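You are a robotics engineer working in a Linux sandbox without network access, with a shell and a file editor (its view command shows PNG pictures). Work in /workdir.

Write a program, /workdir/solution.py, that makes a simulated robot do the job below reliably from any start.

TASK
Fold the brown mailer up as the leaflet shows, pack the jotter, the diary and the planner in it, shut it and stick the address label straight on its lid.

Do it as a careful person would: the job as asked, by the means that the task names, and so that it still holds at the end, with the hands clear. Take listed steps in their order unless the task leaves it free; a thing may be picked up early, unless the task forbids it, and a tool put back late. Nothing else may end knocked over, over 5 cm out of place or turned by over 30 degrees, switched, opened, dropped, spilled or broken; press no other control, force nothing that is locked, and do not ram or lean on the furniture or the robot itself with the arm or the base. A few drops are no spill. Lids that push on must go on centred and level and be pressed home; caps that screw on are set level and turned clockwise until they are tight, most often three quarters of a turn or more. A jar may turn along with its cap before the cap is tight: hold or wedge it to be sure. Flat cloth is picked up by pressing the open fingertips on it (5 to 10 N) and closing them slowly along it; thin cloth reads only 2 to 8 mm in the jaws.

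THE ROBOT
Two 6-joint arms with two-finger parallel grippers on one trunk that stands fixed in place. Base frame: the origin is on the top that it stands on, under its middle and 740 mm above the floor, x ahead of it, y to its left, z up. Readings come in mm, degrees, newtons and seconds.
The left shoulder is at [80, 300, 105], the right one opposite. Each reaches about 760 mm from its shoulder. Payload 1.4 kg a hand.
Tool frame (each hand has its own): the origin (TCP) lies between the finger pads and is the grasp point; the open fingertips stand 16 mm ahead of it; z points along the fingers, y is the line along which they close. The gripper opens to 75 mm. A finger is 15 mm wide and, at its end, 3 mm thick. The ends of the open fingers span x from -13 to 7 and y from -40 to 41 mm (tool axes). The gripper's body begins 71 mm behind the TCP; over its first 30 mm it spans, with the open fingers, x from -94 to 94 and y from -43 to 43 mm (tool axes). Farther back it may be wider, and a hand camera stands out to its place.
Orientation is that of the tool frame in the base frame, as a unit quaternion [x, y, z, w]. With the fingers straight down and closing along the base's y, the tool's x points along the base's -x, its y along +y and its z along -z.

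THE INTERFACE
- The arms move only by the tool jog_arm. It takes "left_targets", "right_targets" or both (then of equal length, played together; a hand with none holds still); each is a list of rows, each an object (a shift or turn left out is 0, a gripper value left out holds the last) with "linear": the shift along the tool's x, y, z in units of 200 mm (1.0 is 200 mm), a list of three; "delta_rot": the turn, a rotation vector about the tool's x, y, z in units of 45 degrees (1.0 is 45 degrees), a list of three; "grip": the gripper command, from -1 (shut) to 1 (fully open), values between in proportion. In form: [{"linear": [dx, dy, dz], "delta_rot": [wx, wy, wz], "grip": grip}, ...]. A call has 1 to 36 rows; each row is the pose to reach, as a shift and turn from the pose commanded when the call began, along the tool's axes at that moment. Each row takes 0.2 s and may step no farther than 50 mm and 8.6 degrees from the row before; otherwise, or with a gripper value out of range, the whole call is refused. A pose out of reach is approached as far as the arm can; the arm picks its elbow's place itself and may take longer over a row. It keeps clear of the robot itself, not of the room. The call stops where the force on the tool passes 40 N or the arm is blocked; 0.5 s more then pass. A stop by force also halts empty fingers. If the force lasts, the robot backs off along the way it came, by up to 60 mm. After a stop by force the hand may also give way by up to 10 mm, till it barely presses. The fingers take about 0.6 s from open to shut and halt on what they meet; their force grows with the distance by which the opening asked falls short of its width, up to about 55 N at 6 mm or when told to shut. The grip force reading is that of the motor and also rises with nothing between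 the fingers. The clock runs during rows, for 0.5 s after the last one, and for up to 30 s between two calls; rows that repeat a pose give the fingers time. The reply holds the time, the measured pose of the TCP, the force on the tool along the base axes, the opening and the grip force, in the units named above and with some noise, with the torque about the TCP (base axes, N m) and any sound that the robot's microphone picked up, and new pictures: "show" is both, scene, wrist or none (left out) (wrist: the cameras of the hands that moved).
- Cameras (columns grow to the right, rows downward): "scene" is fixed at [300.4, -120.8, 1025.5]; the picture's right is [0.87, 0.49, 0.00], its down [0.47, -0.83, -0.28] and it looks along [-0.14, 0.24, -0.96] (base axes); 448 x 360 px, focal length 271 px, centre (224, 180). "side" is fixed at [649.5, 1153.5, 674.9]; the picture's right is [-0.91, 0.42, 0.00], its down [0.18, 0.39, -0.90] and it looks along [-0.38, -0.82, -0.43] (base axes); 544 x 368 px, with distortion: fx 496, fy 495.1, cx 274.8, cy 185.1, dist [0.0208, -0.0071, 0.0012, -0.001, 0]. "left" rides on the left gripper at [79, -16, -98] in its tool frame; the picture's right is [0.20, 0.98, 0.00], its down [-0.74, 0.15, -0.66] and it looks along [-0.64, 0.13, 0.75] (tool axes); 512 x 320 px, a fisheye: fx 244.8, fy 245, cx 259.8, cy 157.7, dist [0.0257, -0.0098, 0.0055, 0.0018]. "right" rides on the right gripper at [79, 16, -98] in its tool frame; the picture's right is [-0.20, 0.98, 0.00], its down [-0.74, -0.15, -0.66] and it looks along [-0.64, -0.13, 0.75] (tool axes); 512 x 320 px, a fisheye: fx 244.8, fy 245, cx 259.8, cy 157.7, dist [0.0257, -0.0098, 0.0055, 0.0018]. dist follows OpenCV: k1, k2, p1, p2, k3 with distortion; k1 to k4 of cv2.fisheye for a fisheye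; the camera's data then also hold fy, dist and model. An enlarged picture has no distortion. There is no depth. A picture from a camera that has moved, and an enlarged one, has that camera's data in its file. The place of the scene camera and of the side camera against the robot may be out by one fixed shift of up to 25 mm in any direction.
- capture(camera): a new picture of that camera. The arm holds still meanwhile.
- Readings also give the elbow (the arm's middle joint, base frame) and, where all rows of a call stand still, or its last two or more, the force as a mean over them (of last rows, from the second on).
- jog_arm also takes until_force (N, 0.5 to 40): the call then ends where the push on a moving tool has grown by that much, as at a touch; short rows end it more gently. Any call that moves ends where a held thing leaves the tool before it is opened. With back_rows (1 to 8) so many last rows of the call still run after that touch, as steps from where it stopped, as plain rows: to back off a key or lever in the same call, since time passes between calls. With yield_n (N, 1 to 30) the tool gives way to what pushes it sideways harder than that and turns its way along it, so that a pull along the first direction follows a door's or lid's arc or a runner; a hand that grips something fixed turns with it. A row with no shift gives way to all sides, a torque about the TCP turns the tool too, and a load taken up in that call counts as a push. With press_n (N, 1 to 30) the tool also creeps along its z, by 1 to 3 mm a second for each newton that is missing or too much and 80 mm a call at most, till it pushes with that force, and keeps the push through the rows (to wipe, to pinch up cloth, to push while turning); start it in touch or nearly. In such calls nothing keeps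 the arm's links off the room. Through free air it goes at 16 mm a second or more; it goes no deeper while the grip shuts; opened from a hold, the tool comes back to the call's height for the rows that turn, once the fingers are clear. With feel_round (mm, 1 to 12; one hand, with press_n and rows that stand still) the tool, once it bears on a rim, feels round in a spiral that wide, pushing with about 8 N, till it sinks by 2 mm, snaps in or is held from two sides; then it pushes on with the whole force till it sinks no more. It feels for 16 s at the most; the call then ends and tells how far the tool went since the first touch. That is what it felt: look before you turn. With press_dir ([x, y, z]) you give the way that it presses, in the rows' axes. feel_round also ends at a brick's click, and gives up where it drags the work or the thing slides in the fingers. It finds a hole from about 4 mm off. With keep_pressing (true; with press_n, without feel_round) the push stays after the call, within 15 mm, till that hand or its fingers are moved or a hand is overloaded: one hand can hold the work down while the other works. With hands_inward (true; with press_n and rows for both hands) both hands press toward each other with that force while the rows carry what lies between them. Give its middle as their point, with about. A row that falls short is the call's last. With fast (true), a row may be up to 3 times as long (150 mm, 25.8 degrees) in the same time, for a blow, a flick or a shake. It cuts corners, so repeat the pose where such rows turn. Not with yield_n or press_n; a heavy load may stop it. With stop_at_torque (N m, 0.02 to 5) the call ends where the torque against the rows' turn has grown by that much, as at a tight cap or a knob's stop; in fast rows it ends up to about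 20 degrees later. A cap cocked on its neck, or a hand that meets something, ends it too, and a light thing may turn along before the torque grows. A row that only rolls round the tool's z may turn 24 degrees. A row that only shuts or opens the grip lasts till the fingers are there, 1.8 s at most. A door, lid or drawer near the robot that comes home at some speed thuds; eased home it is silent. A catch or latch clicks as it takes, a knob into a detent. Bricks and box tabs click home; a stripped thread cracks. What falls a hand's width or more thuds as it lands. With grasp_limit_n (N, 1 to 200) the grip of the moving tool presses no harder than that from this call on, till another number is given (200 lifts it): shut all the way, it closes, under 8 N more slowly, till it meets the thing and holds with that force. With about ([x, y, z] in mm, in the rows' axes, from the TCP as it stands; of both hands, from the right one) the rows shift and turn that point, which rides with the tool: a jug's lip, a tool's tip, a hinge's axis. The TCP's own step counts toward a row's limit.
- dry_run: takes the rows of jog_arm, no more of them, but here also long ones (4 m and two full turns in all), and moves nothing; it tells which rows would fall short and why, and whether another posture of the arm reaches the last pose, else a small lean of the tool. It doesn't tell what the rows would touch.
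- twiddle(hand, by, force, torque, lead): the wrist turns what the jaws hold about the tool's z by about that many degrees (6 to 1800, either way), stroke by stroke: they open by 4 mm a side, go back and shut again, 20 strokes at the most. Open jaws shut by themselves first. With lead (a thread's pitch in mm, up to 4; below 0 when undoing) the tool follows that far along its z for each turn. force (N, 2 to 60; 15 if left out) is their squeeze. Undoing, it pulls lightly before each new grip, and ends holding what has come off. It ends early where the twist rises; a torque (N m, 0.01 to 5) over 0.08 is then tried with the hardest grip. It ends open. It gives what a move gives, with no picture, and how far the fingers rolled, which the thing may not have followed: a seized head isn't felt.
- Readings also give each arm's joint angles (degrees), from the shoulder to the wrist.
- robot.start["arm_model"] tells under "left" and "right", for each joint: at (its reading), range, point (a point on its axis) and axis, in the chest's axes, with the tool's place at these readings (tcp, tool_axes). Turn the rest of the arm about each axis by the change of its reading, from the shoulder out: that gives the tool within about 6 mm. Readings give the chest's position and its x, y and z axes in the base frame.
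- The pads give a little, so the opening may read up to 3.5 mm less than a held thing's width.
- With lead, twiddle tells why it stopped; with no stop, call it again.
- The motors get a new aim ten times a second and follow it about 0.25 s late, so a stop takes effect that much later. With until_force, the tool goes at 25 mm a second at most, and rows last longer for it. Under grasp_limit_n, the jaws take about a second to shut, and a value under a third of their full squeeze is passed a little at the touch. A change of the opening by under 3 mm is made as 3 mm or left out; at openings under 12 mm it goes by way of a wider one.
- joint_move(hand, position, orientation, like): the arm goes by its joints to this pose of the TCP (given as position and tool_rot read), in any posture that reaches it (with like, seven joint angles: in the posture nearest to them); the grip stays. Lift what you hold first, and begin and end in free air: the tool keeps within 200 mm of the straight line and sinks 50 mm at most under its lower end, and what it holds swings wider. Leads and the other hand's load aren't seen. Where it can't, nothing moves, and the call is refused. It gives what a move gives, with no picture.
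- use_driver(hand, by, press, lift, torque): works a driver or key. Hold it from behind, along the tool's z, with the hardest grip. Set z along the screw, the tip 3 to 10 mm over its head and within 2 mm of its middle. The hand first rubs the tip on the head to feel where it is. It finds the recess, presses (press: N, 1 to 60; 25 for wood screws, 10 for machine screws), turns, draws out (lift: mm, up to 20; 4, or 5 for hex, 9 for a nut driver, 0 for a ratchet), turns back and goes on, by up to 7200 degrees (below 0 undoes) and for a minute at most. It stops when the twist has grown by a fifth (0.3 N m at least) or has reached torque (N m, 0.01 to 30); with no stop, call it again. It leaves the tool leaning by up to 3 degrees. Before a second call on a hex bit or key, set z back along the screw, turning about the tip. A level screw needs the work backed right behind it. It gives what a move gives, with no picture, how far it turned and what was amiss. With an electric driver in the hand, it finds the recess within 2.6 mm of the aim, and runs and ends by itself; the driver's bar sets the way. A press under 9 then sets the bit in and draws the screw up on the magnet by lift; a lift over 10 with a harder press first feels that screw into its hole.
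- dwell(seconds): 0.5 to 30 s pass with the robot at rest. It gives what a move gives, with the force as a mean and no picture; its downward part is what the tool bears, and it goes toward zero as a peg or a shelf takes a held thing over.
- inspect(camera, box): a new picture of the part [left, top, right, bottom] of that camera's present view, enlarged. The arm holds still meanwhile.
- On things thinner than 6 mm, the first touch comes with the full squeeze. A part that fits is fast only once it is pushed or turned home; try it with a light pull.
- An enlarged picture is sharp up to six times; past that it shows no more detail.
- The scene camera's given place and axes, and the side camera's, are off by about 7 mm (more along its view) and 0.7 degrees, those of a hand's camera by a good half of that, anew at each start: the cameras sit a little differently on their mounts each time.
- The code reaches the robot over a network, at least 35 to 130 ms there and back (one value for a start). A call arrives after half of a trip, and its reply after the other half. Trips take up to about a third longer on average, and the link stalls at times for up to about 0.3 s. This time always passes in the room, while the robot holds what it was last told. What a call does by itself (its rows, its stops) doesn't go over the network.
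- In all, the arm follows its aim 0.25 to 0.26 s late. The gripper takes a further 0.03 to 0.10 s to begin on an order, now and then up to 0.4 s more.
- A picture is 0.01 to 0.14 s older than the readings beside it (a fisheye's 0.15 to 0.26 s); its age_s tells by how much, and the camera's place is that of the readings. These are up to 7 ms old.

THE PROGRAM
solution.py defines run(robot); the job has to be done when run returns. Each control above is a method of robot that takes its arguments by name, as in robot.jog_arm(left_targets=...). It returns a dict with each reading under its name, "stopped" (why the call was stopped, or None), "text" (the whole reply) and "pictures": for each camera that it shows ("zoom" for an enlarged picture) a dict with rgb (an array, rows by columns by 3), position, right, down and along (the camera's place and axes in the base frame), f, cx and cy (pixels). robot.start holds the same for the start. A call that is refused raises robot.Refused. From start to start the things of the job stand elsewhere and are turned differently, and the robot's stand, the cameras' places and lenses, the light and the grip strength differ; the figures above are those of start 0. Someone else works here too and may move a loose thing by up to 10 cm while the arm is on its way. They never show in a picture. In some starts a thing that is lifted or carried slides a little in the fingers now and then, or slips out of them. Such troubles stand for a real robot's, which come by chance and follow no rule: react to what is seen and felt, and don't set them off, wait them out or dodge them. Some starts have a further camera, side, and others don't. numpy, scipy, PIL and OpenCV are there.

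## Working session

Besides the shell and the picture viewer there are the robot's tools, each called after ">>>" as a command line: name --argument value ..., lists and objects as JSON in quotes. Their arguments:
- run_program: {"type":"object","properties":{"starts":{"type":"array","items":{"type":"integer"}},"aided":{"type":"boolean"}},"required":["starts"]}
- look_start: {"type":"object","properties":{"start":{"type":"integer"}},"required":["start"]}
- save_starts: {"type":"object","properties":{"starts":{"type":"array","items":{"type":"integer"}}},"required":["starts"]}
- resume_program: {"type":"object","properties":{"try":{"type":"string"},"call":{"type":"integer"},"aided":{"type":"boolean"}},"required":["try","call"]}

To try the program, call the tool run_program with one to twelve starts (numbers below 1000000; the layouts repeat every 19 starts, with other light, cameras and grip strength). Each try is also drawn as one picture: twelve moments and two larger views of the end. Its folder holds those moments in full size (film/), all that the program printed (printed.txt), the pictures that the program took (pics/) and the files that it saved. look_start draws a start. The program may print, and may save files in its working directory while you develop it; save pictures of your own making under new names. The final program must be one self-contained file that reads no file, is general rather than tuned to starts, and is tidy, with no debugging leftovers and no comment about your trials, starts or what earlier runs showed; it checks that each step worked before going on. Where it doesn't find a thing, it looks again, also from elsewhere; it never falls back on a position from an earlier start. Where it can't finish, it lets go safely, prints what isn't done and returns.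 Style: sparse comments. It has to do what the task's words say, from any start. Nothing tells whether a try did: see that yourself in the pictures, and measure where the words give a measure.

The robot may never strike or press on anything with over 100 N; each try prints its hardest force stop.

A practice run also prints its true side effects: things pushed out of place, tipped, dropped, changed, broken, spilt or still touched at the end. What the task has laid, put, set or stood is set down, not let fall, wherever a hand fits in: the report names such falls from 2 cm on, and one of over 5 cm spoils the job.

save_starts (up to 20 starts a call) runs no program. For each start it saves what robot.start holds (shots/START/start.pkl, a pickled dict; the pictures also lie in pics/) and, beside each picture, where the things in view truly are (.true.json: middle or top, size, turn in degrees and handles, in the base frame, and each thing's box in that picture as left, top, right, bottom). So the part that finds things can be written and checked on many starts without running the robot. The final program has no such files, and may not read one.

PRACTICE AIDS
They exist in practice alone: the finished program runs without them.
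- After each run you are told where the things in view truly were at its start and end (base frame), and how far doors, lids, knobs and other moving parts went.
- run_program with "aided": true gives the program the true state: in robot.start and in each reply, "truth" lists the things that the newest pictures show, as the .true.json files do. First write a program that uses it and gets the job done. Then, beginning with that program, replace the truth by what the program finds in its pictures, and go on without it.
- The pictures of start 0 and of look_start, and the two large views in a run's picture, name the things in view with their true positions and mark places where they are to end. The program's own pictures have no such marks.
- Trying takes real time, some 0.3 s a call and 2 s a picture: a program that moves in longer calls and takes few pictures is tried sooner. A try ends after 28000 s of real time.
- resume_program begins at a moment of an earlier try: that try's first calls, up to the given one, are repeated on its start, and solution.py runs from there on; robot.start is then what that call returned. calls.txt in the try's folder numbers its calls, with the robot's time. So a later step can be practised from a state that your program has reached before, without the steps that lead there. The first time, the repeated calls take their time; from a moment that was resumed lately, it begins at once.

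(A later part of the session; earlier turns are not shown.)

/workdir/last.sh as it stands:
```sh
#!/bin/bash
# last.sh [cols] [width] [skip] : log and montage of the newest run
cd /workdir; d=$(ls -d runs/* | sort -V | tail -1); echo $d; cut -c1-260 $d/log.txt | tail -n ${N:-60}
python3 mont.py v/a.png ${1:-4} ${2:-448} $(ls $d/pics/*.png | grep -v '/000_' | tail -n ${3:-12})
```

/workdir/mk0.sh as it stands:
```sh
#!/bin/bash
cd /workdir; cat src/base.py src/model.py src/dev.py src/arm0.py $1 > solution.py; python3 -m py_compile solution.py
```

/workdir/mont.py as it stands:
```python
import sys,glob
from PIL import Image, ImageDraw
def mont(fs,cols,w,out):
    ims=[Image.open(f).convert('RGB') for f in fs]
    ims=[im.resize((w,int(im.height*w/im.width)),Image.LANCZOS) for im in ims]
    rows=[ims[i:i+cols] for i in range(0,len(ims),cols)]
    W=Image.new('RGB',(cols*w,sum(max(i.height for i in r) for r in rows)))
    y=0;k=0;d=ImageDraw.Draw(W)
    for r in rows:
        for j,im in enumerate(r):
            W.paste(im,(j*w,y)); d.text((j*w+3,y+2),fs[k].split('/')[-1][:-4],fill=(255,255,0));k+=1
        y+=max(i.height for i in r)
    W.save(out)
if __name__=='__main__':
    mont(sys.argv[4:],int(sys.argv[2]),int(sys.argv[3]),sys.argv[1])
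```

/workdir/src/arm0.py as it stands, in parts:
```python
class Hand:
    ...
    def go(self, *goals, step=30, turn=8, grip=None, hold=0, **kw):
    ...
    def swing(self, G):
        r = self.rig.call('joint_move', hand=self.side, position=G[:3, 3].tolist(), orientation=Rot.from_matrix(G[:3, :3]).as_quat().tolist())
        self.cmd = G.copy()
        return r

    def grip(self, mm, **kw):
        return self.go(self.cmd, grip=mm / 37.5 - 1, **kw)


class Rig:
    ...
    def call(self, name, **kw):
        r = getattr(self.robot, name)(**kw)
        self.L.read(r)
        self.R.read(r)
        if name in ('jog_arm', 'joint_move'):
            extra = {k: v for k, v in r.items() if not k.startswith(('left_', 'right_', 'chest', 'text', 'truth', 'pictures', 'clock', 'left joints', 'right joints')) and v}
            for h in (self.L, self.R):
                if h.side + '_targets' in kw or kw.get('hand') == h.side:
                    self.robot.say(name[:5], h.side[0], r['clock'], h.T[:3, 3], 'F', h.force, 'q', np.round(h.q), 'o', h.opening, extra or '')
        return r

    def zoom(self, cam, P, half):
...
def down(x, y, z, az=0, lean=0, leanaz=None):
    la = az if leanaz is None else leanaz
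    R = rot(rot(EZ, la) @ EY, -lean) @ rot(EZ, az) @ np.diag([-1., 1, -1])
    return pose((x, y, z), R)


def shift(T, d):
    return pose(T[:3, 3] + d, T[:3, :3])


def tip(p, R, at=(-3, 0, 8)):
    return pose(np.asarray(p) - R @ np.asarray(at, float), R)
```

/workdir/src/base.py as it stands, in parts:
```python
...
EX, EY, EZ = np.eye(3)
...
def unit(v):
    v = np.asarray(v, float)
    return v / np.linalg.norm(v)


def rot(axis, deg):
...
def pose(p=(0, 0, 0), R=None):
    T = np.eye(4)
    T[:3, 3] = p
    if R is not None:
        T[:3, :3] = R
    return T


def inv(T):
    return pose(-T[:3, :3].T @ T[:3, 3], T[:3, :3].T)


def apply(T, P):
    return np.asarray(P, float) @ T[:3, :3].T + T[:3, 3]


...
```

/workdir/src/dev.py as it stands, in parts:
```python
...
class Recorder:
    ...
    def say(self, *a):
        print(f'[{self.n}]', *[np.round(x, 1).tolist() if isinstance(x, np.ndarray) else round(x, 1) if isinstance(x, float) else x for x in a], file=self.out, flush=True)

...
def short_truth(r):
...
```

>>> run_program --starts '[1]' --aided true

```text
start 1: the program ran to its end; ended at 20 s after 19 calls; force stops 0; side effects: order is still touched; picture: runs/006_start1/film.png
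truly, at the start (base frame, mm): brown mailer middle [240.0, 153.0, 2.0], turned 84.0 degrees; jotter middle [303.0, -129.0, 8.0], turned 105.0 degrees; brown mailer inside top [236.0, 154.0, 3.0], turned 84.0 degrees; diary middle [193.0, -196.0, 8.0], turned 93.0 degrees; planner middle [83.0, -112.0, 8.0], turned 106.0 degrees; address label middle [217.0, 475.0, 75.0], turned 107.0 degrees; brown mailer right front ear middle [341.0, 265.0, 2.0], turned to -0.0 degrees (shut 90.0, open 0.0); spare roller middle [258.0, -350.0, 17.0], turned 90.0 degrees; brown mailer right wall top middle [256.0, 319.0, 2.0], turned to 0.0 degrees (shut 90.0, open 0.0); brown mailer right outer wall middle [253.0, 284.0, 2.0], turned to -0.0 degrees (shut 90.0, open 0.0); brown mailer right inner wall middle [259.0, 354.0, 2.0], turned to 0.0 degrees (shut 90.0, open 0.0); brown mailer front wall middle [331.0, 144.0, 2.0], turned to 0.0 degrees (shut 90.0, open 0.0); brown mailer right back ear middle [162.0, 283.0, 2.0], turned to 0.0 degrees (shut 90.0, open 0.0); nylon spacer middle [198.0, -500.0, 122.0], turned 90.0 degrees; rubber roller middle [198.0, -500.0, 145.0], turned 90.0 degrees; worn roller middle [198.0, -500.0, 99.0], turned 90.0 degrees
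truly, at the end (base frame, mm): brown mailer middle [240.0, 153.0, 2.0], turned 84.0 degrees; jotter middle [303.0, -129.0, 8.0], turned 105.0 degrees; brown mailer inside top [236.0, 153.0, 3.0], turned 84.0 degrees; diary middle [193.0, -196.0, 8.0], turned 93.0 degrees; planner middle [83.0, -112.0, 8.0], turned 106.0 degrees; address label middle [217.0, 475.0, 75.0], turned 107.0 degrees; brown mailer left outer wall middle [227.0, 22.0, 2.0], turned to 0.0 degrees (shut 90.0, open 0.0); brown mailer right inner wall middle [261.0, 354.0, 3.0], turned to 1.1 degrees (shut 90.0, open 0.0); brown mailer front wall middle [331.0, 143.0, 2.0], turned to 0.0 degrees (shut 90.0, open 0.0); brown mailer back wall middle [149.0, 162.0, 2.0], turned to 0.0 degrees (shut 90.0, open 0.0); brown mailer right wall top middle [257.0, 319.0, 2.0], turned to 1.0 degrees (shut 90.0, open 0.0); brown mailer left front ear middle [317.0, 23.0, 2.0], turned to 0.0 degrees (shut 90.0, open 0.0); brown mailer left back ear middle [138.0, 41.0, 2.0], turned to 0.0 degrees (shut 90.0, open 0.0); brown mailer left wall top middle [223.0, -13.0, 2.0], turned to -0.0 degrees (shut 90.0, open 0.0); brown mailer right outer wall middle [253.0, 283.0, 2.0], turned to 0.1 degrees (shut 90.0, open 0.0); label feeder middle [176.0, 462.0, 38.0], turned 107.0 degrees
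truly, parts that move: brown mailer right front ear turns from 90 (shut) to 0 (open) degrees: -0 at the start, -0 to -0 on the way, -0 at the end; brown mailer right wall top turns from 90 (shut) to 0 (open) degrees: 0 at the start, 0 to 1.3 on the way, 1 at the end; brown mailer right outer wall turns from 90 (shut) to 0 (open) degrees: -0 at the start, -0 to 3 on the way, 0.1 at the end; brown mailer right inner wall turns from 90 (shut) to 0 (open) degrees: 0 at the start, 0 to 1.1 on the way, 1.1 at the end; brown mailer front wall turns from 90 (shut) to 0 (open) degrees: 0 at the start, 0 to 0 on the way, 0 at the end; brown mailer right back ear turns from 90 (shut) to 0 (open) degrees: 0 at the start, 0 to 0 on the way, 0 at the end; brown mailer left outer wall turns from 90 (shut) to 0 (open) degrees: -0 at the start, -0 to -0 on the way, 0 at the end; brown mailer back wall turns from 90 (shut) to 0 (open) degrees: -0 at the start, -0 to -0 on the way, 0 at the end
```

```bash
cd /workdir; ./last.sh
```

```text
runs/006_start1
[1] jog_a r 1.0 [398.8, -298.0, 130.9] F [-0.2, -0.0, 0.0] q [0.0, 25.0, 73.0, 82.0, 90.0, 1.0] o 49.9 
[2] joint r 2.5 [233.2, 115.0, 44.4] F [1.4, 3.2, 1.2] q [67.0, 28.0, 90.0, 38.0, 90.0, 1.0] o 49.9 
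[3] jog_a r 4.1 [232.1, 114.0, 27.8] F [-0.7, -2.1, -0.4] q [67.0, 28.0, 92.0, 34.0, 90.0, 0.0] o 49.9 {'stopped': "stopped in row 5 (right hand): the force on the tool changed by as much as was asked; the commanded pose now lies on the row's line, as far alon
[4] jog_a r 5.3 [232.2, 113.8, 26.7] F [-0.7, -0.8, 3.9] q [67.0, 28.0, 92.0, 34.0, 90.0, 0.0] o 49.9 
[5] joint l 6.5 [261.0, 376.8, 58.2] F [2.4, 0.5, -0.8] q [-31.0, 15.0, 110.0, 75.0, 67.0, -41.0] o 74.9 
[6] jog_a l 8.3 [260.8, 375.9, 36.5] F [0.8, 1.5, 2.0] q [-31.0, 16.0, 113.0, 70.0, 67.0, -41.0] o 74.9 {'stopped': "stopped in row 6 (left hand): the force on the tool changed by as much as was asked; the commanded pose now lies on the row's line, as far alon
[6] touch [-0.8, 249.7, 3.2]
[7] zoom side M[240, 153, 2] yaw84 tilt0
[8] jog_a l 10.7 [259.7, 358.3, 35.5] F [1.7, 4.5, 3.0] q [-28.0, 13.0, 117.0, 67.0, 67.0, -38.0] o 74.9 
[8] [0.5, 232.9, 2.9]
[9] zoom side M[240, 153, 2] yaw84 tilt0
[10] jog_a l 12.1 [260.0, 358.0, 45.7] F [0.9, 4.1, -1.2] q [-28.0, 12.0, 115.0, 69.0, 67.0, -38.0] o 74.9 
[10] [0.9, 232.6, 13.1]
[11] zoom side M[240, 153, 2] yaw84 tilt0 RIW=1 RWT=1 ROW=3
[12] jog_a l 13.5 [258.5, 351.4, 58.7] F [0.0, 0.4, -1.3] q [-27.0, 11.0, 114.0, 73.0, 65.0, -37.0] o 74.9 
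[12] [-0.1, 225.1, 25.4]
[13] zoom side M[240, 153, 2] yaw84 tilt0 RIW=1 RWT=1
[14] jog_a l 15.5 [258.7, 345.0, 81.0] F [-1.2, -0.2, -0.8] q [-26.0, 8.0, 111.0, 77.0, 65.0, -36.0] o 74.9 
[14] [0.8, 218.6, 47.6]
[15] zoom side M[240, 153, 2] yaw84 tilt0 RIW=1 RWT=1
[16] jog_a l 17.5 [257.1, 336.7, 100.7] F [-0.9, 0.4, -0.3] q [-25.0, 6.0, 110.0, 81.0, 64.0, -35.0] o 74.9 
[16] [0.1, 210.2, 67.3]
[17] zoom side M[240, 153, 2] yaw84 tilt0 RIW=1 RWT=1
[18] jog_a l 19.6 [261.9, 374.7, 101.3] F [-2.5, -1.7, -1.1] q [-31.0, 12.0, 103.0, 84.0, 66.0, -41.0] o 74.9 
[19] zoom side M[240, 153, 2] yaw84 tilt0 RIW=1 RWT=1
```

View /workdir/v/a.png

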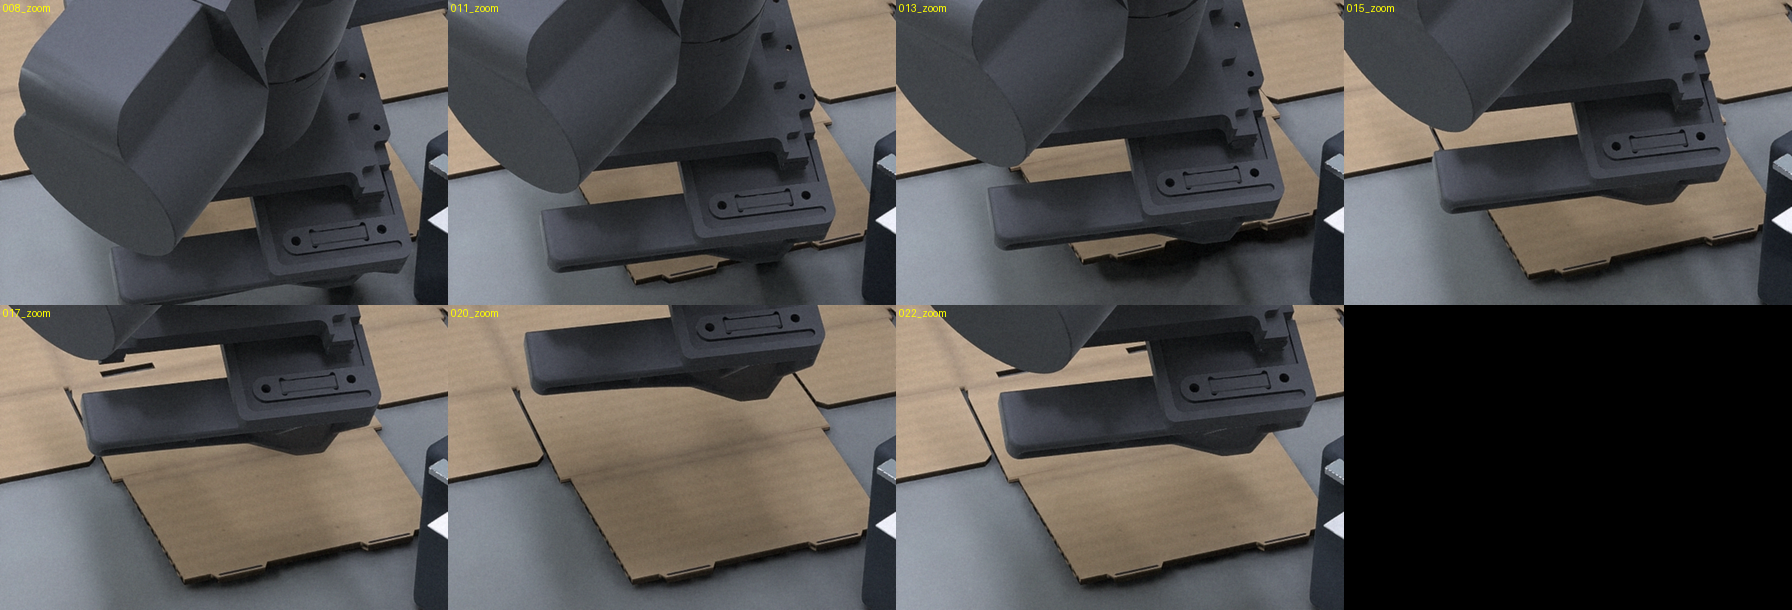

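```bash
cd /workdir; cat >> src/arm0.py <<'E'


def handzoom(rig, H, F, half=40):
    p = np.array(F, float) - (79, -16 if H.side == 'left' else 16, -98)
    s = 1 if H.side == 'left' else -1
    r, d, a = unit((.2 * s, .98, 0)), unit((-.74, .15 * s, -.66)), unit((-.64, .13 * s, .75))
    x, y = p @ r, p @ d
    th = math.atan2(math.hypot(x, y), p @ a)
    k = 245 * th / math.hypot(x, y)
    u, v = 260 + k * x, 158 + k * y
    res = rig.call('inspect', camera=H.side, box=[int(max(0, u - half)), int(max(0, v - half)), int(min(512, u + half)), int(min(320, v + half))])
    rig.robot.say('handzoom', short_truth(res))
    return res
E
sed -i 's/extra = {k: v for k, v in r.items()/extra = {k[:20]: str(v)[:60] for k, v in r.items()/' src/arm0.py
cat > exp/e3.py <<'E'
def main(rig, L, R, say):
    M = pose((240, 153, 0), rot(EZ, -6))
    m = lambda x, y, z: apply(M, (x, y, z))
    Rr = down(0, 0, 0, 67, 25)[:3, :3]
    R.grip(50)
    R.swing(tip(m(0, -30, 30), Rr, (-3, 0, 16)))
    R.go(shift(R.cmd, (0, 0, -40)), step=5, until_force=5)
    R.go(shift(R.cmd, (0, 0, -5)), hold=2)
    Rl = M[:3, :3] @ rot(EX, -42) @ np.diag([-1., 1, -1])
    F = (-2, 39, 16)
    L.swing(tip(m(0, 245, 25), Rl, F))
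    L.go(shift(L.cmd, (0, 0, -40)), step=5, until_force=3)
    p = apply(inv(M), apply(L.T, F))
    say('touch', p)
    z0 = p[2]
    def shot():
        say(apply(inv(M), apply(L.T, F)))
        handzoom(rig, L, F, 45)
    shot()
    for y, z in [(230, -1), (222, -1), (218, 2), (218, 5), (218, 8), (218, 12), (214, 8), (205, 6), (190, 6)]:
        L.go(tip(m(0, y, z0 + z), Rl, F), step=3, hold=1)
        shot()
E
./mk0.sh exp/e3.py
```

```text
(no output)
```

>>> run_program --starts '[1]' --aided true

```text
start 1: the program ran to its end; ended at 21 s after 25 calls; force stops 0; side effects: order is still touched; picture: runs/007_start1/film.png
truly, at the start (base frame, mm): brown mailer middle [240.0, 153.0, 2.0], turned 84.0 degrees; jotter middle [303.0, -129.0, 8.0], turned 105.0 degrees; brown mailer inside top [236.0, 154.0, 3.0], turned 84.0 degrees; diary middle [193.0, -196.0, 8.0], turned 93.0 degrees; planner middle [83.0, -112.0, 8.0], turned 106.0 degrees; address label middle [217.0, 475.0, 75.0], turned 107.0 degrees; brown mailer right front ear middle [341.0, 265.0, 2.0], turned to -0.0 degrees (shut 90.0, open 0.0); spare roller middle [258.0, -350.0, 17.0], turned 90.0 degrees; brown mailer right wall top middle [256.0, 319.0, 2.0], turned to 0.0 degrees (shut 90.0, open 0.0); brown mailer right outer wall middle [253.0, 284.0, 2.0], turned to -0.0 degrees (shut 90.0, open 0.0); brown mailer right inner wall middle [259.0, 354.0, 2.0], turned to 0.0 degrees (shut 90.0, open 0.0); brown mailer front wall middle [331.0, 144.0, 2.0], turned to 0.0 degrees (shut 90.0, open 0.0); brown mailer right back ear middle [162.0, 283.0, 2.0], turned to 0.0 degrees (shut 90.0, open 0.0); nylon spacer middle [198.0, -500.0, 122.0], turned 90.0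 degrees; rubber roller middle [198.0, -500.0, 145.0], turned 90.0 degrees; worn roller middle [198.0, -500.0, 99.0], turned 90.0 degrees
truly, at the end (base frame, mm): brown mailer middle [240.0, 150.0, 2.0], turned 84.0 degrees; jotter middle [303.0, -129.0, 8.0], turned 105.0 degrees; brown mailer inside top [236.0, 150.0, 3.0], turned 84.0 degrees; diary middle [193.0, -196.0, 8.0], turned 93.0 degrees; planner middle [83.0, -112.0, 8.0], turned 106.0 degrees; address label middle [217.0, 475.0, 75.0], turned 107.0 degrees; brown mailer right wall top middle [258.0, 316.0, 2.0], turned to -0.1 degrees (shut 90.0, open 0.0); brown mailer right inner wall middle [262.0, 351.0, 2.0], turned to -0.1 degrees (shut 90.0, open 0.0); brown mailer right outer wall middle [254.0, 280.0, 2.0], turned to 0.1 degrees (shut 90.0, open 0.0); brown mailer left outer wall middle [225.0, 20.0, 2.0], turned to 0.0 degrees (shut 90.0, open 0.0); brown mailer front wall middle [330.0, 140.0, 2.0], turned to 0.0 degrees (shut 90.0, open 0.0); brown mailer back wall middle [148.0, 160.0, 2.0], turned to 0.0 degrees (shut 90.0, open 0.0); brown mailer right back ear middle [163.0, 280.0, 2.0], turned to 0.0 degrees (shut 90.0, open 0.0); brown mailer left front ear middle [316.0, 19.0, 2.0], turned to 0.0 degrees (shut 90.0, open 0.0); brown mailer right front ear middle [343.0, 260.0, 2.0], turned to -0.0 degrees (shut 90.0, open 0.0); brown mailer left back ear middle [137.0, 39.0, 2.0], turned to 0.0 degrees (shut 90.0, open 0.0)
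truly, parts that move: brown mailer right front ear turns from 90 (shut) to 0 (open) degrees: -0 at the start, -0 to -0 on the way, -0 at the end; brown mailer right wall top turns from 90 (shut) to 0 (open) degrees: 0 at the start, -0.1 to 0 on the way, -0.1 at the end; brown mailer right outer wall turns from 90 (shut) to 0 (open) degrees: -0 at the start, -0 to 0.1 on the way, 0.1 at the end; brown mailer right inner wall turns from 90 (shut) to 0 (open) degrees: 0 at the start, -0.1 to 0 on the way, -0.1 at the end; brown mailer front wall turns from 90 (shut) to 0 (open) degrees: 0 at the start, 0 to 0 on the way, 0 at the end; brown mailer right back ear turns from 90 (shut) to 0 (open) degrees: 0 at the start, 0 to 0 on the way, 0 at the end; brown mailer left outer wall turns from 90 (shut) to 0 (open) degrees: -0 at the start, -0 to -0 on the way, 0 at the end; brown mailer back wall turns from 90 (shut) to 0 (open) degrees: -0 at the start, -0 to -0 on the way, 0 at the end
```

```bash
cd /workdir; ./last.sh 5 350
```

```text
runs/007_start1
[1] jog_a r 1.0 [398.8, -298.0, 130.9] F [-0.2, -0.0, 0.0] q [0.0, 25.0, 73.0, 82.0, 90.0, 1.0] o 49.9 
[2] joint r 2.5 [233.2, 115.0, 44.4] F [1.4, 3.2, 1.2] q [67.0, 28.0, 90.0, 38.0, 90.0, 1.0] o 49.9 
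[3] jog_a r 4.1 [232.0, 114.2, 27.8] F [-0.8, -2.4, -0.2] q [67.0, 28.0, 92.0, 34.0, 90.0, 0.0] o 49.9 {'stopped': 'stopped in row 5 (right hand): the force on the tool changed', 'stopped in row 5 (ri': 'the force on the tool changed by as much as was asked; t
[4] jog_a r 5.3 [232.0, 113.9, 26.1] F [0.1, 0.3, 8.9] q [67.0, 28.0, 93.0, 34.0, 90.0, 0.0] o 49.9 
[5] joint l 6.5 [261.5, 379.1, 62.8] F [2.8, 1.6, -1.5] q [-36.0, 23.0, 104.0, 84.0, 60.0, -50.0] o 74.9 
[6] jog_a l 8.2 [261.4, 378.2, 43.2] F [0.2, 1.1, 1.1] q [-36.0, 24.0, 106.0, 80.0, 60.0, -50.0] o 74.9 {'stopped': 'stopped in row 6 (left hand): the force on the tool changed ', 'stopped in row 6 (le': 'the force on the tool changed by as much as was asked; 
[6] touch [-0.3, 244.6, 5.3]
[6] [-0.3, 244.6, 5.3]
[7] handzoom M[240, 153, 2] yaw84 tilt0
[8] jog_a l 10.0 [259.3, 373.7, 41.1] F [2.2, 7.9, 13.3] q [-34.0, 22.0, 109.0, 78.0, 62.0, -48.0] o 74.9 
[8] [-1.4, 241.5, 4.0]
[9] handzoom M[240, 153, 2] yaw84 tilt0
[10] jog_a l 11.6 [257.5, 371.0, 39.7] F [4.0, 12.1, 14.4] q [-33.0, 21.0, 110.0, 77.0, 62.0, -48.0] o 74.9 
[10] [-3.0, 239.3, 3.0]
[11] handzoom M[240, 153, 2] yaw84 tilt0
[12] jog_a l 12.8 [258.2, 367.0, 40.4] F [3.7, 11.2, 12.3] q [-32.0, 20.0, 110.0, 76.0, 62.0, -47.0] o 74.9 
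[12] [-1.4, 235.5, 3.8]
[13] handzoom M[240, 153, 2] yaw84 tilt0
[14] jog_a l 13.8 [258.8, 364.2, 42.0] F [-1.4, 3.5, 1.2] q [-32.0, 20.0, 111.0, 76.0, 61.0, -48.0] o 74.9 
[14] [-0.5, 232.3, 5.1]
[15] handzoom M[240, 151, 2] yaw84 tilt0
[16] jog_a l 14.9 [259.2, 355.8, 49.0] F [0.3, 1.0, -0.3] q [-32.0, 20.0, 110.0, 78.0, 59.0, -47.0] o 74.9 
[16] [0.4, 222.3, 11.2]
[17] handzoom M[240, 150, 2] yaw84 tilt0
[18] jog_a l 16.1 [259.1, 353.2, 54.0] F [0.3, 1.1, -0.8] q [-32.0, 20.0, 110.0, 79.0, 58.0, -47.0] o 74.9 
[18] [0.2, 219.3, 16.0]
[19] handzoom M[240, 150, 2] yaw84 tilt0
[20] jog_a l 17.3 [257.9, 349.3, 51.3] F [0.7, 1.4, -0.8] q [-31.0, 20.0, 111.0, 78.0, 58.0, -46.0] o 74.9 
[20] [-0.8, 215.2, 13.2]
[21] handzoom M[240, 150, 2] yaw84 tilt0
[22] jog_a l 18.9 [257.2, 341.1, 50.3] F [1.8, 2.4, -0.6] q [-30.0, 19.0, 112.0, 77.0, 57.0, -45.0] o 74.9 
[22] [-0.5, 206.9, 12.2]
[23] handzoom M[240, 150, 2] yaw84 tilt0
[24] jog_a l 20.9 [255.4, 324.2, 51.0] F [0.6, 1.7, -0.9] q [-27.0, 16.0, 115.0, 75.0, 56.0, -42.0] o 74.9 
[24] [-0.6, 189.9, 12.9]
[25] handzoom M[240, 150, 2] yaw84 tilt0
```

View /workdir/v/a.png

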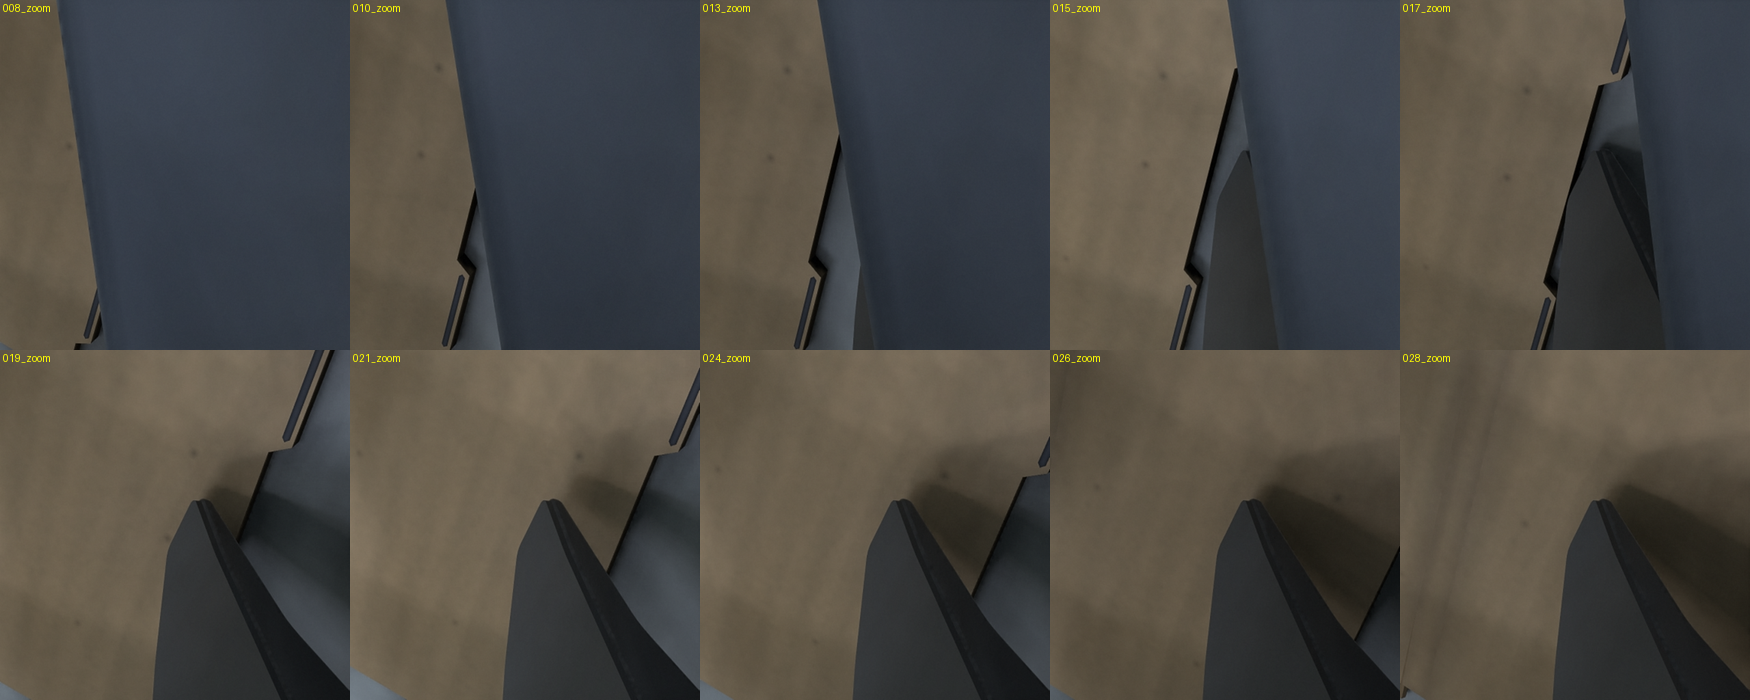

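```bash
cd /workdir; cat >> src/arm0.py <<'E'


def true_mailer(rig):
    r = rig.zoom('scene', (200, 120, 0), 330)
    t = [t for t in r['truth'] if t['name'] == 'brown mailer'][0]
    return pose((t['centre'][0], t['centre'][1], 0), rot(EZ, t['yaw'] - 90))
E
cat > exp/e4.py <<'E'
def main(rig, L, R, say):
    M = pose((240, 153, 0), rot(EZ, -6))
    m = lambda x, y, z: apply(M, (x, y, z))
    Rr = down(0, 0, 0, 80, 25)[:3, :3]
    F = (-2, 0, 16)
    R.grip(60)
    R.swing(tip(m(-10, -55, 30), Rr, F))
    R.go(shift(R.cmd, (0, 0, -40)), step=5, until_force=5)
    R.go(shift(R.cmd, (0, 0, -4)), hold=2)
    R.go(shift(R.cmd, (85, 0, 0)), step=8)
    R.go(shift(R.cmd, (-10, 0, 0)), step=8)
    M = true_mailer(rig)
    Rl = M[:3, :3] @ rot(EY, 20) @ np.diag([-1., 1, -1])
    F = (4, 0, 16)
    L.grip(0)
    L.swing(tip(m(140, 40, 40), Rl, F))
    L.go(tip(m(135, 40, -18), Rl, F), tip(m(116, 40, -18), Rl, F), step=8)
    def shot():
        say(apply(inv(M), apply(L.T, F)))
        rig.zoom('side', m(80, 40, 35), 120)
    shot()
    def arc(a, r=50):
        Rl = M[:3, :3] @ rot(EY, 20 - 20 * min(1, max(0, (a - 30) / 50))) @ np.diag([-1., 1, -1])
        c, s = math.cos(math.radians(a)), math.sin(math.radians(a))
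        return tip(m(59 + r * c + 1.5 * s, 40, 1.5 + r * s - 1.5 * c), Rl, F)
    a0 = -10
    for a in (20, 40, 60, 80, 100, 120):
        L.go(*[arc(b) for b in range(a0, a + 1, 5)], step=5, hold=1)
        shot()
        a0 = max(-10, a - 60)
        L.go(*[arc(b) for b in range(a, a0 - 1, -10)], step=10, hold=1)
        shot()
    rig.call('dwell', seconds=20)
    shot()
E
./mk0.sh exp/e4.py
```

```text
(no output)
```

>>> run_program --starts '[1]' --aided true

```text
start 1: the program ran to its end; ended at 10 s after 9 calls; force stops 0; side effects: order is still touched; picture: runs/008_start1/film.png
truly, at the start (base frame, mm): brown mailer middle [240.0, 153.0, 2.0], turned 84.0 degrees; jotter middle [303.0, -129.0, 8.0], turned 105.0 degrees; brown mailer inside top [236.0, 154.0, 3.0], turned 84.0 degrees; diary middle [193.0, -196.0, 8.0], turned 93.0 degrees; planner middle [83.0, -112.0, 8.0], turned 106.0 degrees; address label middle [217.0, 475.0, 75.0], turned 107.0 degrees; brown mailer right front ear middle [341.0, 265.0, 2.0], turned to -0.0 degrees (shut 90.0, open 0.0); spare roller middle [258.0, -350.0, 17.0], turned 90.0 degrees; brown mailer right wall top middle [256.0, 319.0, 2.0], turned to 0.0 degrees (shut 90.0, open 0.0); brown mailer right outer wall middle [253.0, 284.0, 2.0], turned to -0.0 degrees (shut 90.0, open 0.0); brown mailer right inner wall middle [259.0, 354.0, 2.0], turned to 0.0 degrees (shut 90.0, open 0.0); brown mailer front wall middle [331.0, 144.0, 2.0], turned to 0.0 degrees (shut 90.0, open 0.0); brown mailer right back ear middle [162.0, 283.0, 2.0], turned to 0.0 degrees (shut 90.0, open 0.0); nylon spacer middle [198.0, -500.0, 122.0], turned 90.0 degrees; rubber roller middle [198.0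, -500.0, 145.0], turned 90.0 degrees; worn roller middle [198.0, -500.0, 99.0], turned 90.0 degrees
truly, at the end (base frame, mm): brown mailer middle [266.0, 158.0, 2.0], turned 87.0 degrees; jotter middle [303.0, -129.0, 8.0], turned 105.0 degrees; brown mailer inside top [262.0, 158.0, 3.0], turned 87.0 degrees; diary middle [193.0, -196.0, 8.0], turned 93.0 degrees; planner middle [83.0, -112.0, 8.0], turned 106.0 degrees; address label middle [217.0, 475.0, 75.0], turned 107.0 degrees; brown mailer left front ear middle [349.0, 32.0, 2.0], turned to 0.0 degrees (shut 90.0, open 0.0); brown mailer left outer wall middle [258.0, 27.0, 2.0], turned to 0.0 degrees (shut 90.0, open 0.0); brown mailer front wall middle [357.0, 153.0, 2.0], turned to 0.0 degrees (shut 90.0, open 0.0); brown mailer left wall top middle [256.0, -8.0, 2.0], turned to 0.0 degrees (shut 90.0, open 0.0); brown mailer right front ear middle [363.0, 274.0, 2.0], turned to 0.0 degrees (shut 90.0, open 0.0); brown mailer left inner wall middle [254.0, -44.0, 2.0], turned to 0.0 degrees (shut 90.0, open 0.0); brown mailer left back ear middle [169.0, 43.0, 2.0], turned to 0.0 degrees (shut 90.0, open 0.0); brown mailer back wall middle [175.0, 164.0, 2.0], turned to -0.0 degrees (shut 90.0, open 0.0); brown mailer right wall top middle [276.0, 325.0, 2.0], turned to 0.0 degrees (shut 90.0, open 0.0); brown mailer right outer wall middle [274.0, 289.0, 2.0], turned to -0.0 degrees (shut 90.0, open 0.0)
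truly, parts that move: brown mailer right front ear turns from 90 (shut) to 0 (open) degrees: -0 at the start, -0 to -0 on the way, 0 at the end; brown mailer right wall top turns from 90 (shut) to 0 (open) degrees: 0 at the start, 0 to 0 on the way, 0 at the end; brown mailer right outer wall turns from 90 (shut) to 0 (open) degrees: -0 at the start, -0 to -0 on the way, -0 at the end; brown mailer right inner wall turns from 90 (shut) to 0 (open) degrees: 0 at the start, 0 to 0 on the way, 0 at the end; brown mailer front wall turns from 90 (shut) to 0 (open) degrees: 0 at the start, 0 to 0 on the way, 0 at the end; brown mailer right back ear turns from 90 (shut) to 0 (open) degrees: 0 at the start, 0 to 0 on the way, 0 at the end; brown mailer left outer wall turns from 90 (shut) to 0 (open) degrees: -0 at the start, -0 to -0 on the way, 0 at the end; brown mailer left wall top turns from 90 (shut) to 0 (open) degrees: 0 at the start, 0 to 0 on the way, 0 at the end
EXC
```

```bash
cd /workdir; ./last.sh 5 350 15 | cut -c1-150
```

```text
runs/008_start1
[1] jog_a r 0.8 [398.8, -298.0, 130.9] F [-0.2, -0.0, 0.1] q [0.0, 25.0, 73.0, 82.0, 90.0, 1.0] o 60.0 
[2] joint r 2.3 [223.0, 91.2, 43.7] F [0.5, 1.8, -0.2] q [66.0, 22.0, 97.0, 36.0, 84.0, -12.0] o 60.0 
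[3] jog_a r 4.0 [221.8, 90.8, 27.2] F [-0.3, -1.3, 0.4] q [66.0, 23.0, 100.0, 32.0, 84.0, -12.0] o 60.0 {'stopped': 'stopped in row 6 (right hand): th
[4] jog_a r 5.1 [221.4, 90.6, 26.0] F [0.5, 0.5, 7.6] q [66.0, 23.0, 100.0, 32.0, 84.0, -12.0] o 60.0 
[5] jog_a r 7.9 [300.7, 91.7, 25.1] F [-3.2, -3.3, 3.0] q [56.0, 32.0, 87.0, 38.0, 78.0, -21.0] o 60.0 
[6] jog_a r 8.8 [297.1, 93.5, 25.7] F [2.2, 1.5, 7.4] q [57.0, 31.0, 88.0, 36.0, 80.0, -21.0] o 60.0 
[7] zoom scene M[266, 158, 2] yaw87 tilt0
[8] jog_a l 10.1 [399.1, 298.8, 131.8] F [0.1, 0.1, 0.1] q [0.0, 25.0, 73.0, 82.0, 90.0, 0.0] o 0.0 
[9] Traceback (most recent call last):
  File "solution.py", line 261, in run
    main(rig, rig.L, rig.R, rec.say)
    ~~~~^^^^^^^^^^^^^^^^^^^^^^^^^^^^
  File "solution.py", line 316, in main
    L.swing(tip(m(140, 40, 40), Rl, F))
    ~~~~~~~^^^^^^^^^^^^^^^^^^^^^^^^^^^^
  File "solution.py", line 217, in swing
    r = self.rig.call('joint_move', hand=self.side, position=G[:3, 3].tolist(), orientation=Rot.from_matrix(G[:3, :3]).as_quat().tolist())
  File "solution.py", line 231, in call
    r = getattr(self.robot, name)(**kw)
  File "solution.py", line 147, in call
    r = getattr(self.r, name)(**kw)
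           ~~~~~~~~~~~~^^
Refused: it found no way there; nothing moved
```

View /workdir/v/a.png

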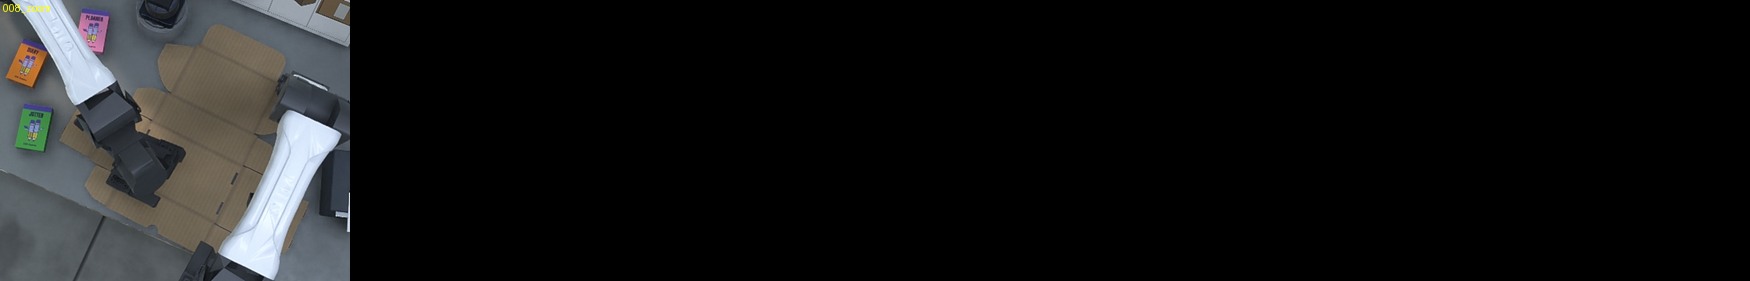

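```bash
cd /workdir; cat > exp/e4.py <<'E'
def main(rig, L, R, say):
    M = pose((257, 202, 0), rot(EZ, 4))
    m = lambda x, y, z: apply(M, (x, y, z))
    Rr = down(0, 0, 0, 80, 30)[:3, :3]
    F = (-2, 0, 16)
    R.grip(40)
    R.swing(tip(m(0, -75, 30), Rr, F))
    R.go(shift(R.cmd, (0, 0, -40)), step=5, until_force=5)
    R.go(shift(R.cmd, (0, 0, -6)), hold=2)
    Rl = M[:3, :3] @ rot(EY, 20) @ np.diag([-1., 1, -1])
    F = (4, 0, 16)
    L.grip(0)
    L.go(tip(m(145, 60, 40), Rl, F))
    L.go(tip(m(135, 60, -18), Rl, F), tip(m(116, 60, -18), Rl, F), step=8)
    def shot():
        say(apply(inv(M), apply(L.T, F)))
        rig.zoom('side', m(80, 40, 35), 120)
    shot()
    def arc(a, r=50):
        Rl = M[:3, :3] @ rot(EY, 20 - 20 * min(1, max(0, (a - 30) / 50))) @ np.diag([-1., 1, -1])
        c, s = math.cos(math.radians(a)), math.sin(math.radians(a))
        return tip(m(59 + r * c + 1.5 * s, 60, 1.5 + r * s - 1.5 * c), Rl, F)
    a0 = -10
    for a in (20, 40, 60, 80, 100, 120):
        L.go(*[arc(b) for b in range(a0, a + 1, 5)], step=5, hold=1)
        shot()
        a0 = max(-10, a - 60)
        L.go(*[arc(b) for b in range(a, a0 - 1, -10)], step=10, hold=1)
        shot()
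    rig.call('dwell', seconds=20)
    shot()
E
./mk0.sh exp/e4.py
```

```text
(no output)
```

>>> run_program --starts '[9]' --aided true

```text
start 9: the program ran to its end; ended at 66 s after 34 calls; force stops 0; side effects: order is still touched; picture: runs/009_start9/film.png
truly, at the start (base frame, mm): brown mailer middle [257.0, 202.0, 2.0], turned 94.0 degrees; jotter middle [284.0, -107.0, 8.0], turned 90.0 degrees; brown mailer inside top [253.0, 202.0, 3.0], turned 94.0 degrees; diary middle [173.0, -138.0, 8.0], turned 80.0 degrees; planner middle [7.0, -160.0, 8.0], turned 92.0 degrees; address label middle [253.0, 509.0, 75.0], turned 85.0 degrees; brown mailer right front ear middle [338.0, 330.0, 2.0], turned to -0.0 degrees (shut 90.0, open 0.0); brown mailer front wall middle [348.0, 209.0, 2.0], turned to -0.0 degrees (shut 90.0, open 0.0); brown mailer right outer wall middle [247.0, 333.0, 2.0], turned to -0.0 degrees (shut 90.0, open 0.0); brown mailer right wall top middle [244.0, 369.0, 2.0], turned to 0.0 degrees (shut 90.0, open 0.0); spare roller middle [208.0, -300.0, 17.0], turned 90.0 degrees; brown mailer right inner wall middle [241.0, 404.0, 2.0], turned to 0.0 degrees (shut 90.0, open 0.0); brown mailer left front ear middle [357.0, 89.0, 2.0], turned to -0.0 degrees (shut 90.0, open 0.0); brown mailer right back ear middle [158.0, 316.0, 2.0], turned to 0.0 degrees (shut 90.0, open 0.0); brown mailer back wall middle [166.0, 195.0, 2.0], turned to -0.0 degrees (shut 90.0, open 0.0); brown mailer left outer wall middle [267.0, 72.0, 2.0], turned to -0.0 degrees (shut 90.0, open 0.0)
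truly, at the end (base frame, mm): brown mailer middle [251.0, 206.0, 2.0], turned 98.0 degrees; jotter middle [284.0, -107.0, 8.0], turned 90.0 degrees; brown mailer inside top [247.0, 205.0, 3.0], turned 98.0 degrees; diary middle [173.0, -138.0, 8.0], turned 80.0 degrees; planner middle [7.0, -160.0, 8.0], turned 92.0 degrees; address label middle [253.0, 509.0, 75.0], turned 85.0 degrees; brown mailer left outer wall middle [269.0, 76.0, 2.0], turned to 0.7 degrees (shut 90.0, open 0.0); brown mailer front wall middle [341.0, 219.0, 2.0], turned to 0.0 degrees (shut 90.0, open 0.0); brown mailer left wall top middle [274.0, 41.0, 2.0], turned to -0.0 degrees (shut 90.0, open 0.0); brown mailer right front ear middle [323.0, 339.0, 2.0], turned to 1.0 degrees (shut 90.0, open 0.0); brown mailer left back ear middle [179.0, 73.0, 2.0], turned to 1.3 degrees (shut 90.0, open 0.0); brown mailer left front ear middle [357.0, 99.0, 2.0], turned to 1.2 degrees (shut 90.0, open 0.0); brown mailer left inner wall middle [279.0, 6.0, 3.0], turned to -0.0 degrees (shut 90.0, open 0.0); brown mailer back wall middle [160.0, 193.0, 2.0], turned to 0.0 degrees (shut 90.0, open 0.0); brown mailer right outer wall middle [232.0, 335.0, 2.0], turned to 0.7 degrees (shut 90.0, open 0.0); brown mailer right wall top middle [227.0, 371.0, 2.0], turned to -0.2 degrees (shut 90.0, open 0.0)
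truly, parts that move: brown mailer right front ear turns from 90 (shut) to 0 (open) degrees: -0 at the start, -0 to 1 on the way, 1 at the end; brown mailer front wall turns from 90 (shut) to 0 (open) degrees: -0 at the start, -10.4 to 8.7 on the way, 0 at the end; brown mailer right outer wall turns from 90 (shut) to 0 (open) degrees: -0 at the start, -0.2 to 0.8 on the way, 0.7 at the end; brown mailer right wall top turns from 90 (shut) to 0 (open) degrees: 0 at the start, -0.2 to 0 on the way, -0.2 at the end; brown mailer right inner wall turns from 90 (shut) to 0 (open) degrees: 0 at the start, 0 to 0 on the way, 0 at the end; brown mailer left front ear turns from 90 (shut) to 0 (open) degrees: -0 at the start, -0 to 1.8 on the way, 1.2 at the end; brown mailer right back ear turns from 90 (shut) to 0 (open) degrees: 0 at the start, 0 to 0 on the way, 0 at the end; brown mailer back wall turns from 90 (shut) to 0 (open) degrees: -0 at the start, -0 to 1.7 on the way, 0 at the end
```

```bash
cd /workdir; ./last.sh 5 350 15 | cut -c1-150
```

```text
runs/009_start9
[1] jog_a r 1.0 [398.1, -298.2, 131.0] F [-0.2, 0.2, 0.1] q [0.0, 25.0, 73.0, 82.0, 90.0, 0.0] o 40.0 
[2] joint r 2.5 [261.2, 117.5, 43.4] F [-1.2, -3.8, 0.8] q [63.0, 27.0, 92.0, 32.0, 82.0, -15.0] o 40.0 
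[3] jog_a r 4.1 [260.4, 117.6, 27.4] F [-2.1, -1.4, 0.0] q [63.0, 28.0, 94.0, 29.0, 82.0, -15.0] o 40.0 {'stopped': 'stopped in row 5 (right hand): th
[4] jog_a r 5.2 [260.1, 117.4, 25.9] F [0.4, -0.2, 11.0] q [63.0, 28.0, 95.0, 28.0, 81.0, -15.0] o 40.0 
[5] jog_a l 6.4 [398.1, 297.5, 131.8] F [0.0, 0.1, -0.1] q [0.0, 25.0, 73.0, 82.0, 90.0, 0.0] o 0.0 
[6] jog_a l 7.5 [402.8, 282.3, 79.0] F [-2.9, 0.9, -0.2] q [2.0, 39.0, 66.0, 88.0, 89.0, 4.0] o 0.0 {'left hand out of rea': 'row 3 (row 3: joint 4 at
[7] jog_a l 10.9 [378.9, 269.6, -6.2] F [5.2, 1.1, -0.4] q [3.0, 45.0, 80.0, 75.0, 88.0, 7.0] o 0.0 
[7] [117.2, 58.9, -19.9]
[8] zoom side M[257, 202, 2] yaw95 tilt0
[9] jog_a l 13.5 [377.5, 271.2, 22.4] F [2.3, 1.1, -4.1] q [3.0, 40.0, 80.0, 78.0, 88.0, 7.0] o 0.0 
[9] [116.4, 60.8, 8.3]
[10] zoom side M[254, 204, 6] yaw96 tilt3 LOW=3 FW=9 LBE=2 LFE=2
[11] jog_a l 15.2 [375.0, 271.0, 1.6] F [2.4, 0.4, 2.3] q [3.0, 42.0, 82.0, 74.0, 88.0, 7.0] o 0.0 
[11] [113.8, 60.8, -12.4]
[12] zoom side M[253, 204, 2] yaw97 tilt0 LOW=1 LBE=1 LFE=1
[13] jog_a l 18.2 [358.0, 268.2, 44.9] F [2.7, 0.6, -0.1] q [4.0, 33.0, 85.0, 78.0, 88.0, 8.0] o 0.0 
[13] [97.0, 59.0, 30.7]
[14] zoom side M[251, 205, 2] yaw98 tilt0 LBE=1 LFE=1 ROW=1
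[15] jog_a l 20.2 [367.0, 267.5, 13.7] F [9.2, -0.1, 17.9] q [4.0, 41.0, 82.0, 78.0, 87.0, 7.0] o 0.0 
[15] [105.1, 57.6, 0.0]
[16] zoom side M[251, 205, 5] yaw98 tilt2 LOW=1 FW=-10 RFE=1 LBE=1 LFE=1 BW=2 ROW=1
[17] jog_a l 24.0 [343.3, 266.2, 58.0] F [2.7, -0.7, 1.2] q [5.0, 22.0, 96.0, 70.0, 89.0, 8.0] o 0.0 
[17] [84.3, 58.0, 42.7]
[18] zoom side M[251, 205, 2] yaw98 tilt0 LOW=1 RFE=1 LBE=1 LFE=1 ROW=1
[19] jog_a l 26.3 [368.1, 268.5, 17.6] F [8.5, -0.1, 9.9] q [3.0, 41.0, 81.0, 78.0, 87.0, 7.0] o 0.0 
[19] [106.2, 58.5, 3.9]
[20] zoom side M[251, 205, 2] yaw98 tilt0 LOW=1 FW=-2 RFE=1 LBE=1 LFE=1 ROW=1
[21] jog_a l 30.5 [324.6, 264.4, 65.9] F [2.2, 0.5, 0.6] q [6.0, 10.0, 107.0, 63.0, 90.0, 10.0] o 0.0 
[21] [67.7, 57.5, 49.9]
[22] zoom side M[251, 205, 2] yaw98 tilt0 LOW=1 LBE=1 RFE=1 LFE=1 ROW=1
[23] jog_a l 32.7 [366.8, 267.6, 31.3] F [-2.5, 0.0, 0.4] q [4.0, 39.0, 80.0, 81.0, 87.0, 7.0] o 0.0 
[23] [104.9, 57.8, 17.6]
[24] zoom side M[251, 205, 2] yaw98 tilt0 LOW=1 RFE=1 LBE=1 LFE=1 ROW=1
[25] jog_a l 37.0 [307.3, 263.5, 66.8] F [2.3, 0.5, 1.1] q [7.0, 6.0, 111.0, 63.0, 90.0, 10.0] o 0.0 
[25] [50.4, 57.9, 50.8]
[26] zoom side M[251, 205, 2] yaw98 tilt0 LOW=1 LBE=1 LFE=1 RFE=1 ROW=1
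[27] jog_a l 39.2 [357.4, 267.4, 46.0] F [-2.9, -0.8, 0.0] q [4.0, 32.0, 86.0, 78.0, 88.0, 8.0] o 0.0 
[27] [96.5, 58.2, 31.7]
[28] zoom side M[251, 205, 2] yaw98 tilt0 LOW=1 RFE=1 LBE=1 LFE=1 ROW=1
[29] jog_a l 43.4 [290.9, 263.1, 60.4] F [1.5, -0.7, 0.4] q [7.0, 3.0, 116.0, 61.0, 90.0, 11.0] o 0.0 
[29] [34.0, 58.5, 44.4]
[30] zoom side M[251, 206, 2] yaw98 tilt0 LOW=1 LBE=1 LFE=1 RFE=1 ROW=1
[31] jog_a l 45.7 [342.6, 265.1, 58.4] F [-4.3, 0.4, -0.9] q [5.0, 21.0, 96.0, 70.0, 89.0, 9.0] o 0.0 
[31] [83.6, 56.9, 43.1]
[32] zoom side M[251, 206, 2] yaw98 tilt0 LOW=1 RFE=1 LBE=1 LFE=1 ROW=1
[33] [84.1, 56.9, 43.2]
[34] zoom side M[251, 206, 2] yaw98 tilt0 LOW=1 RFE=1 LBE=1 LFE=1 ROW=1
```

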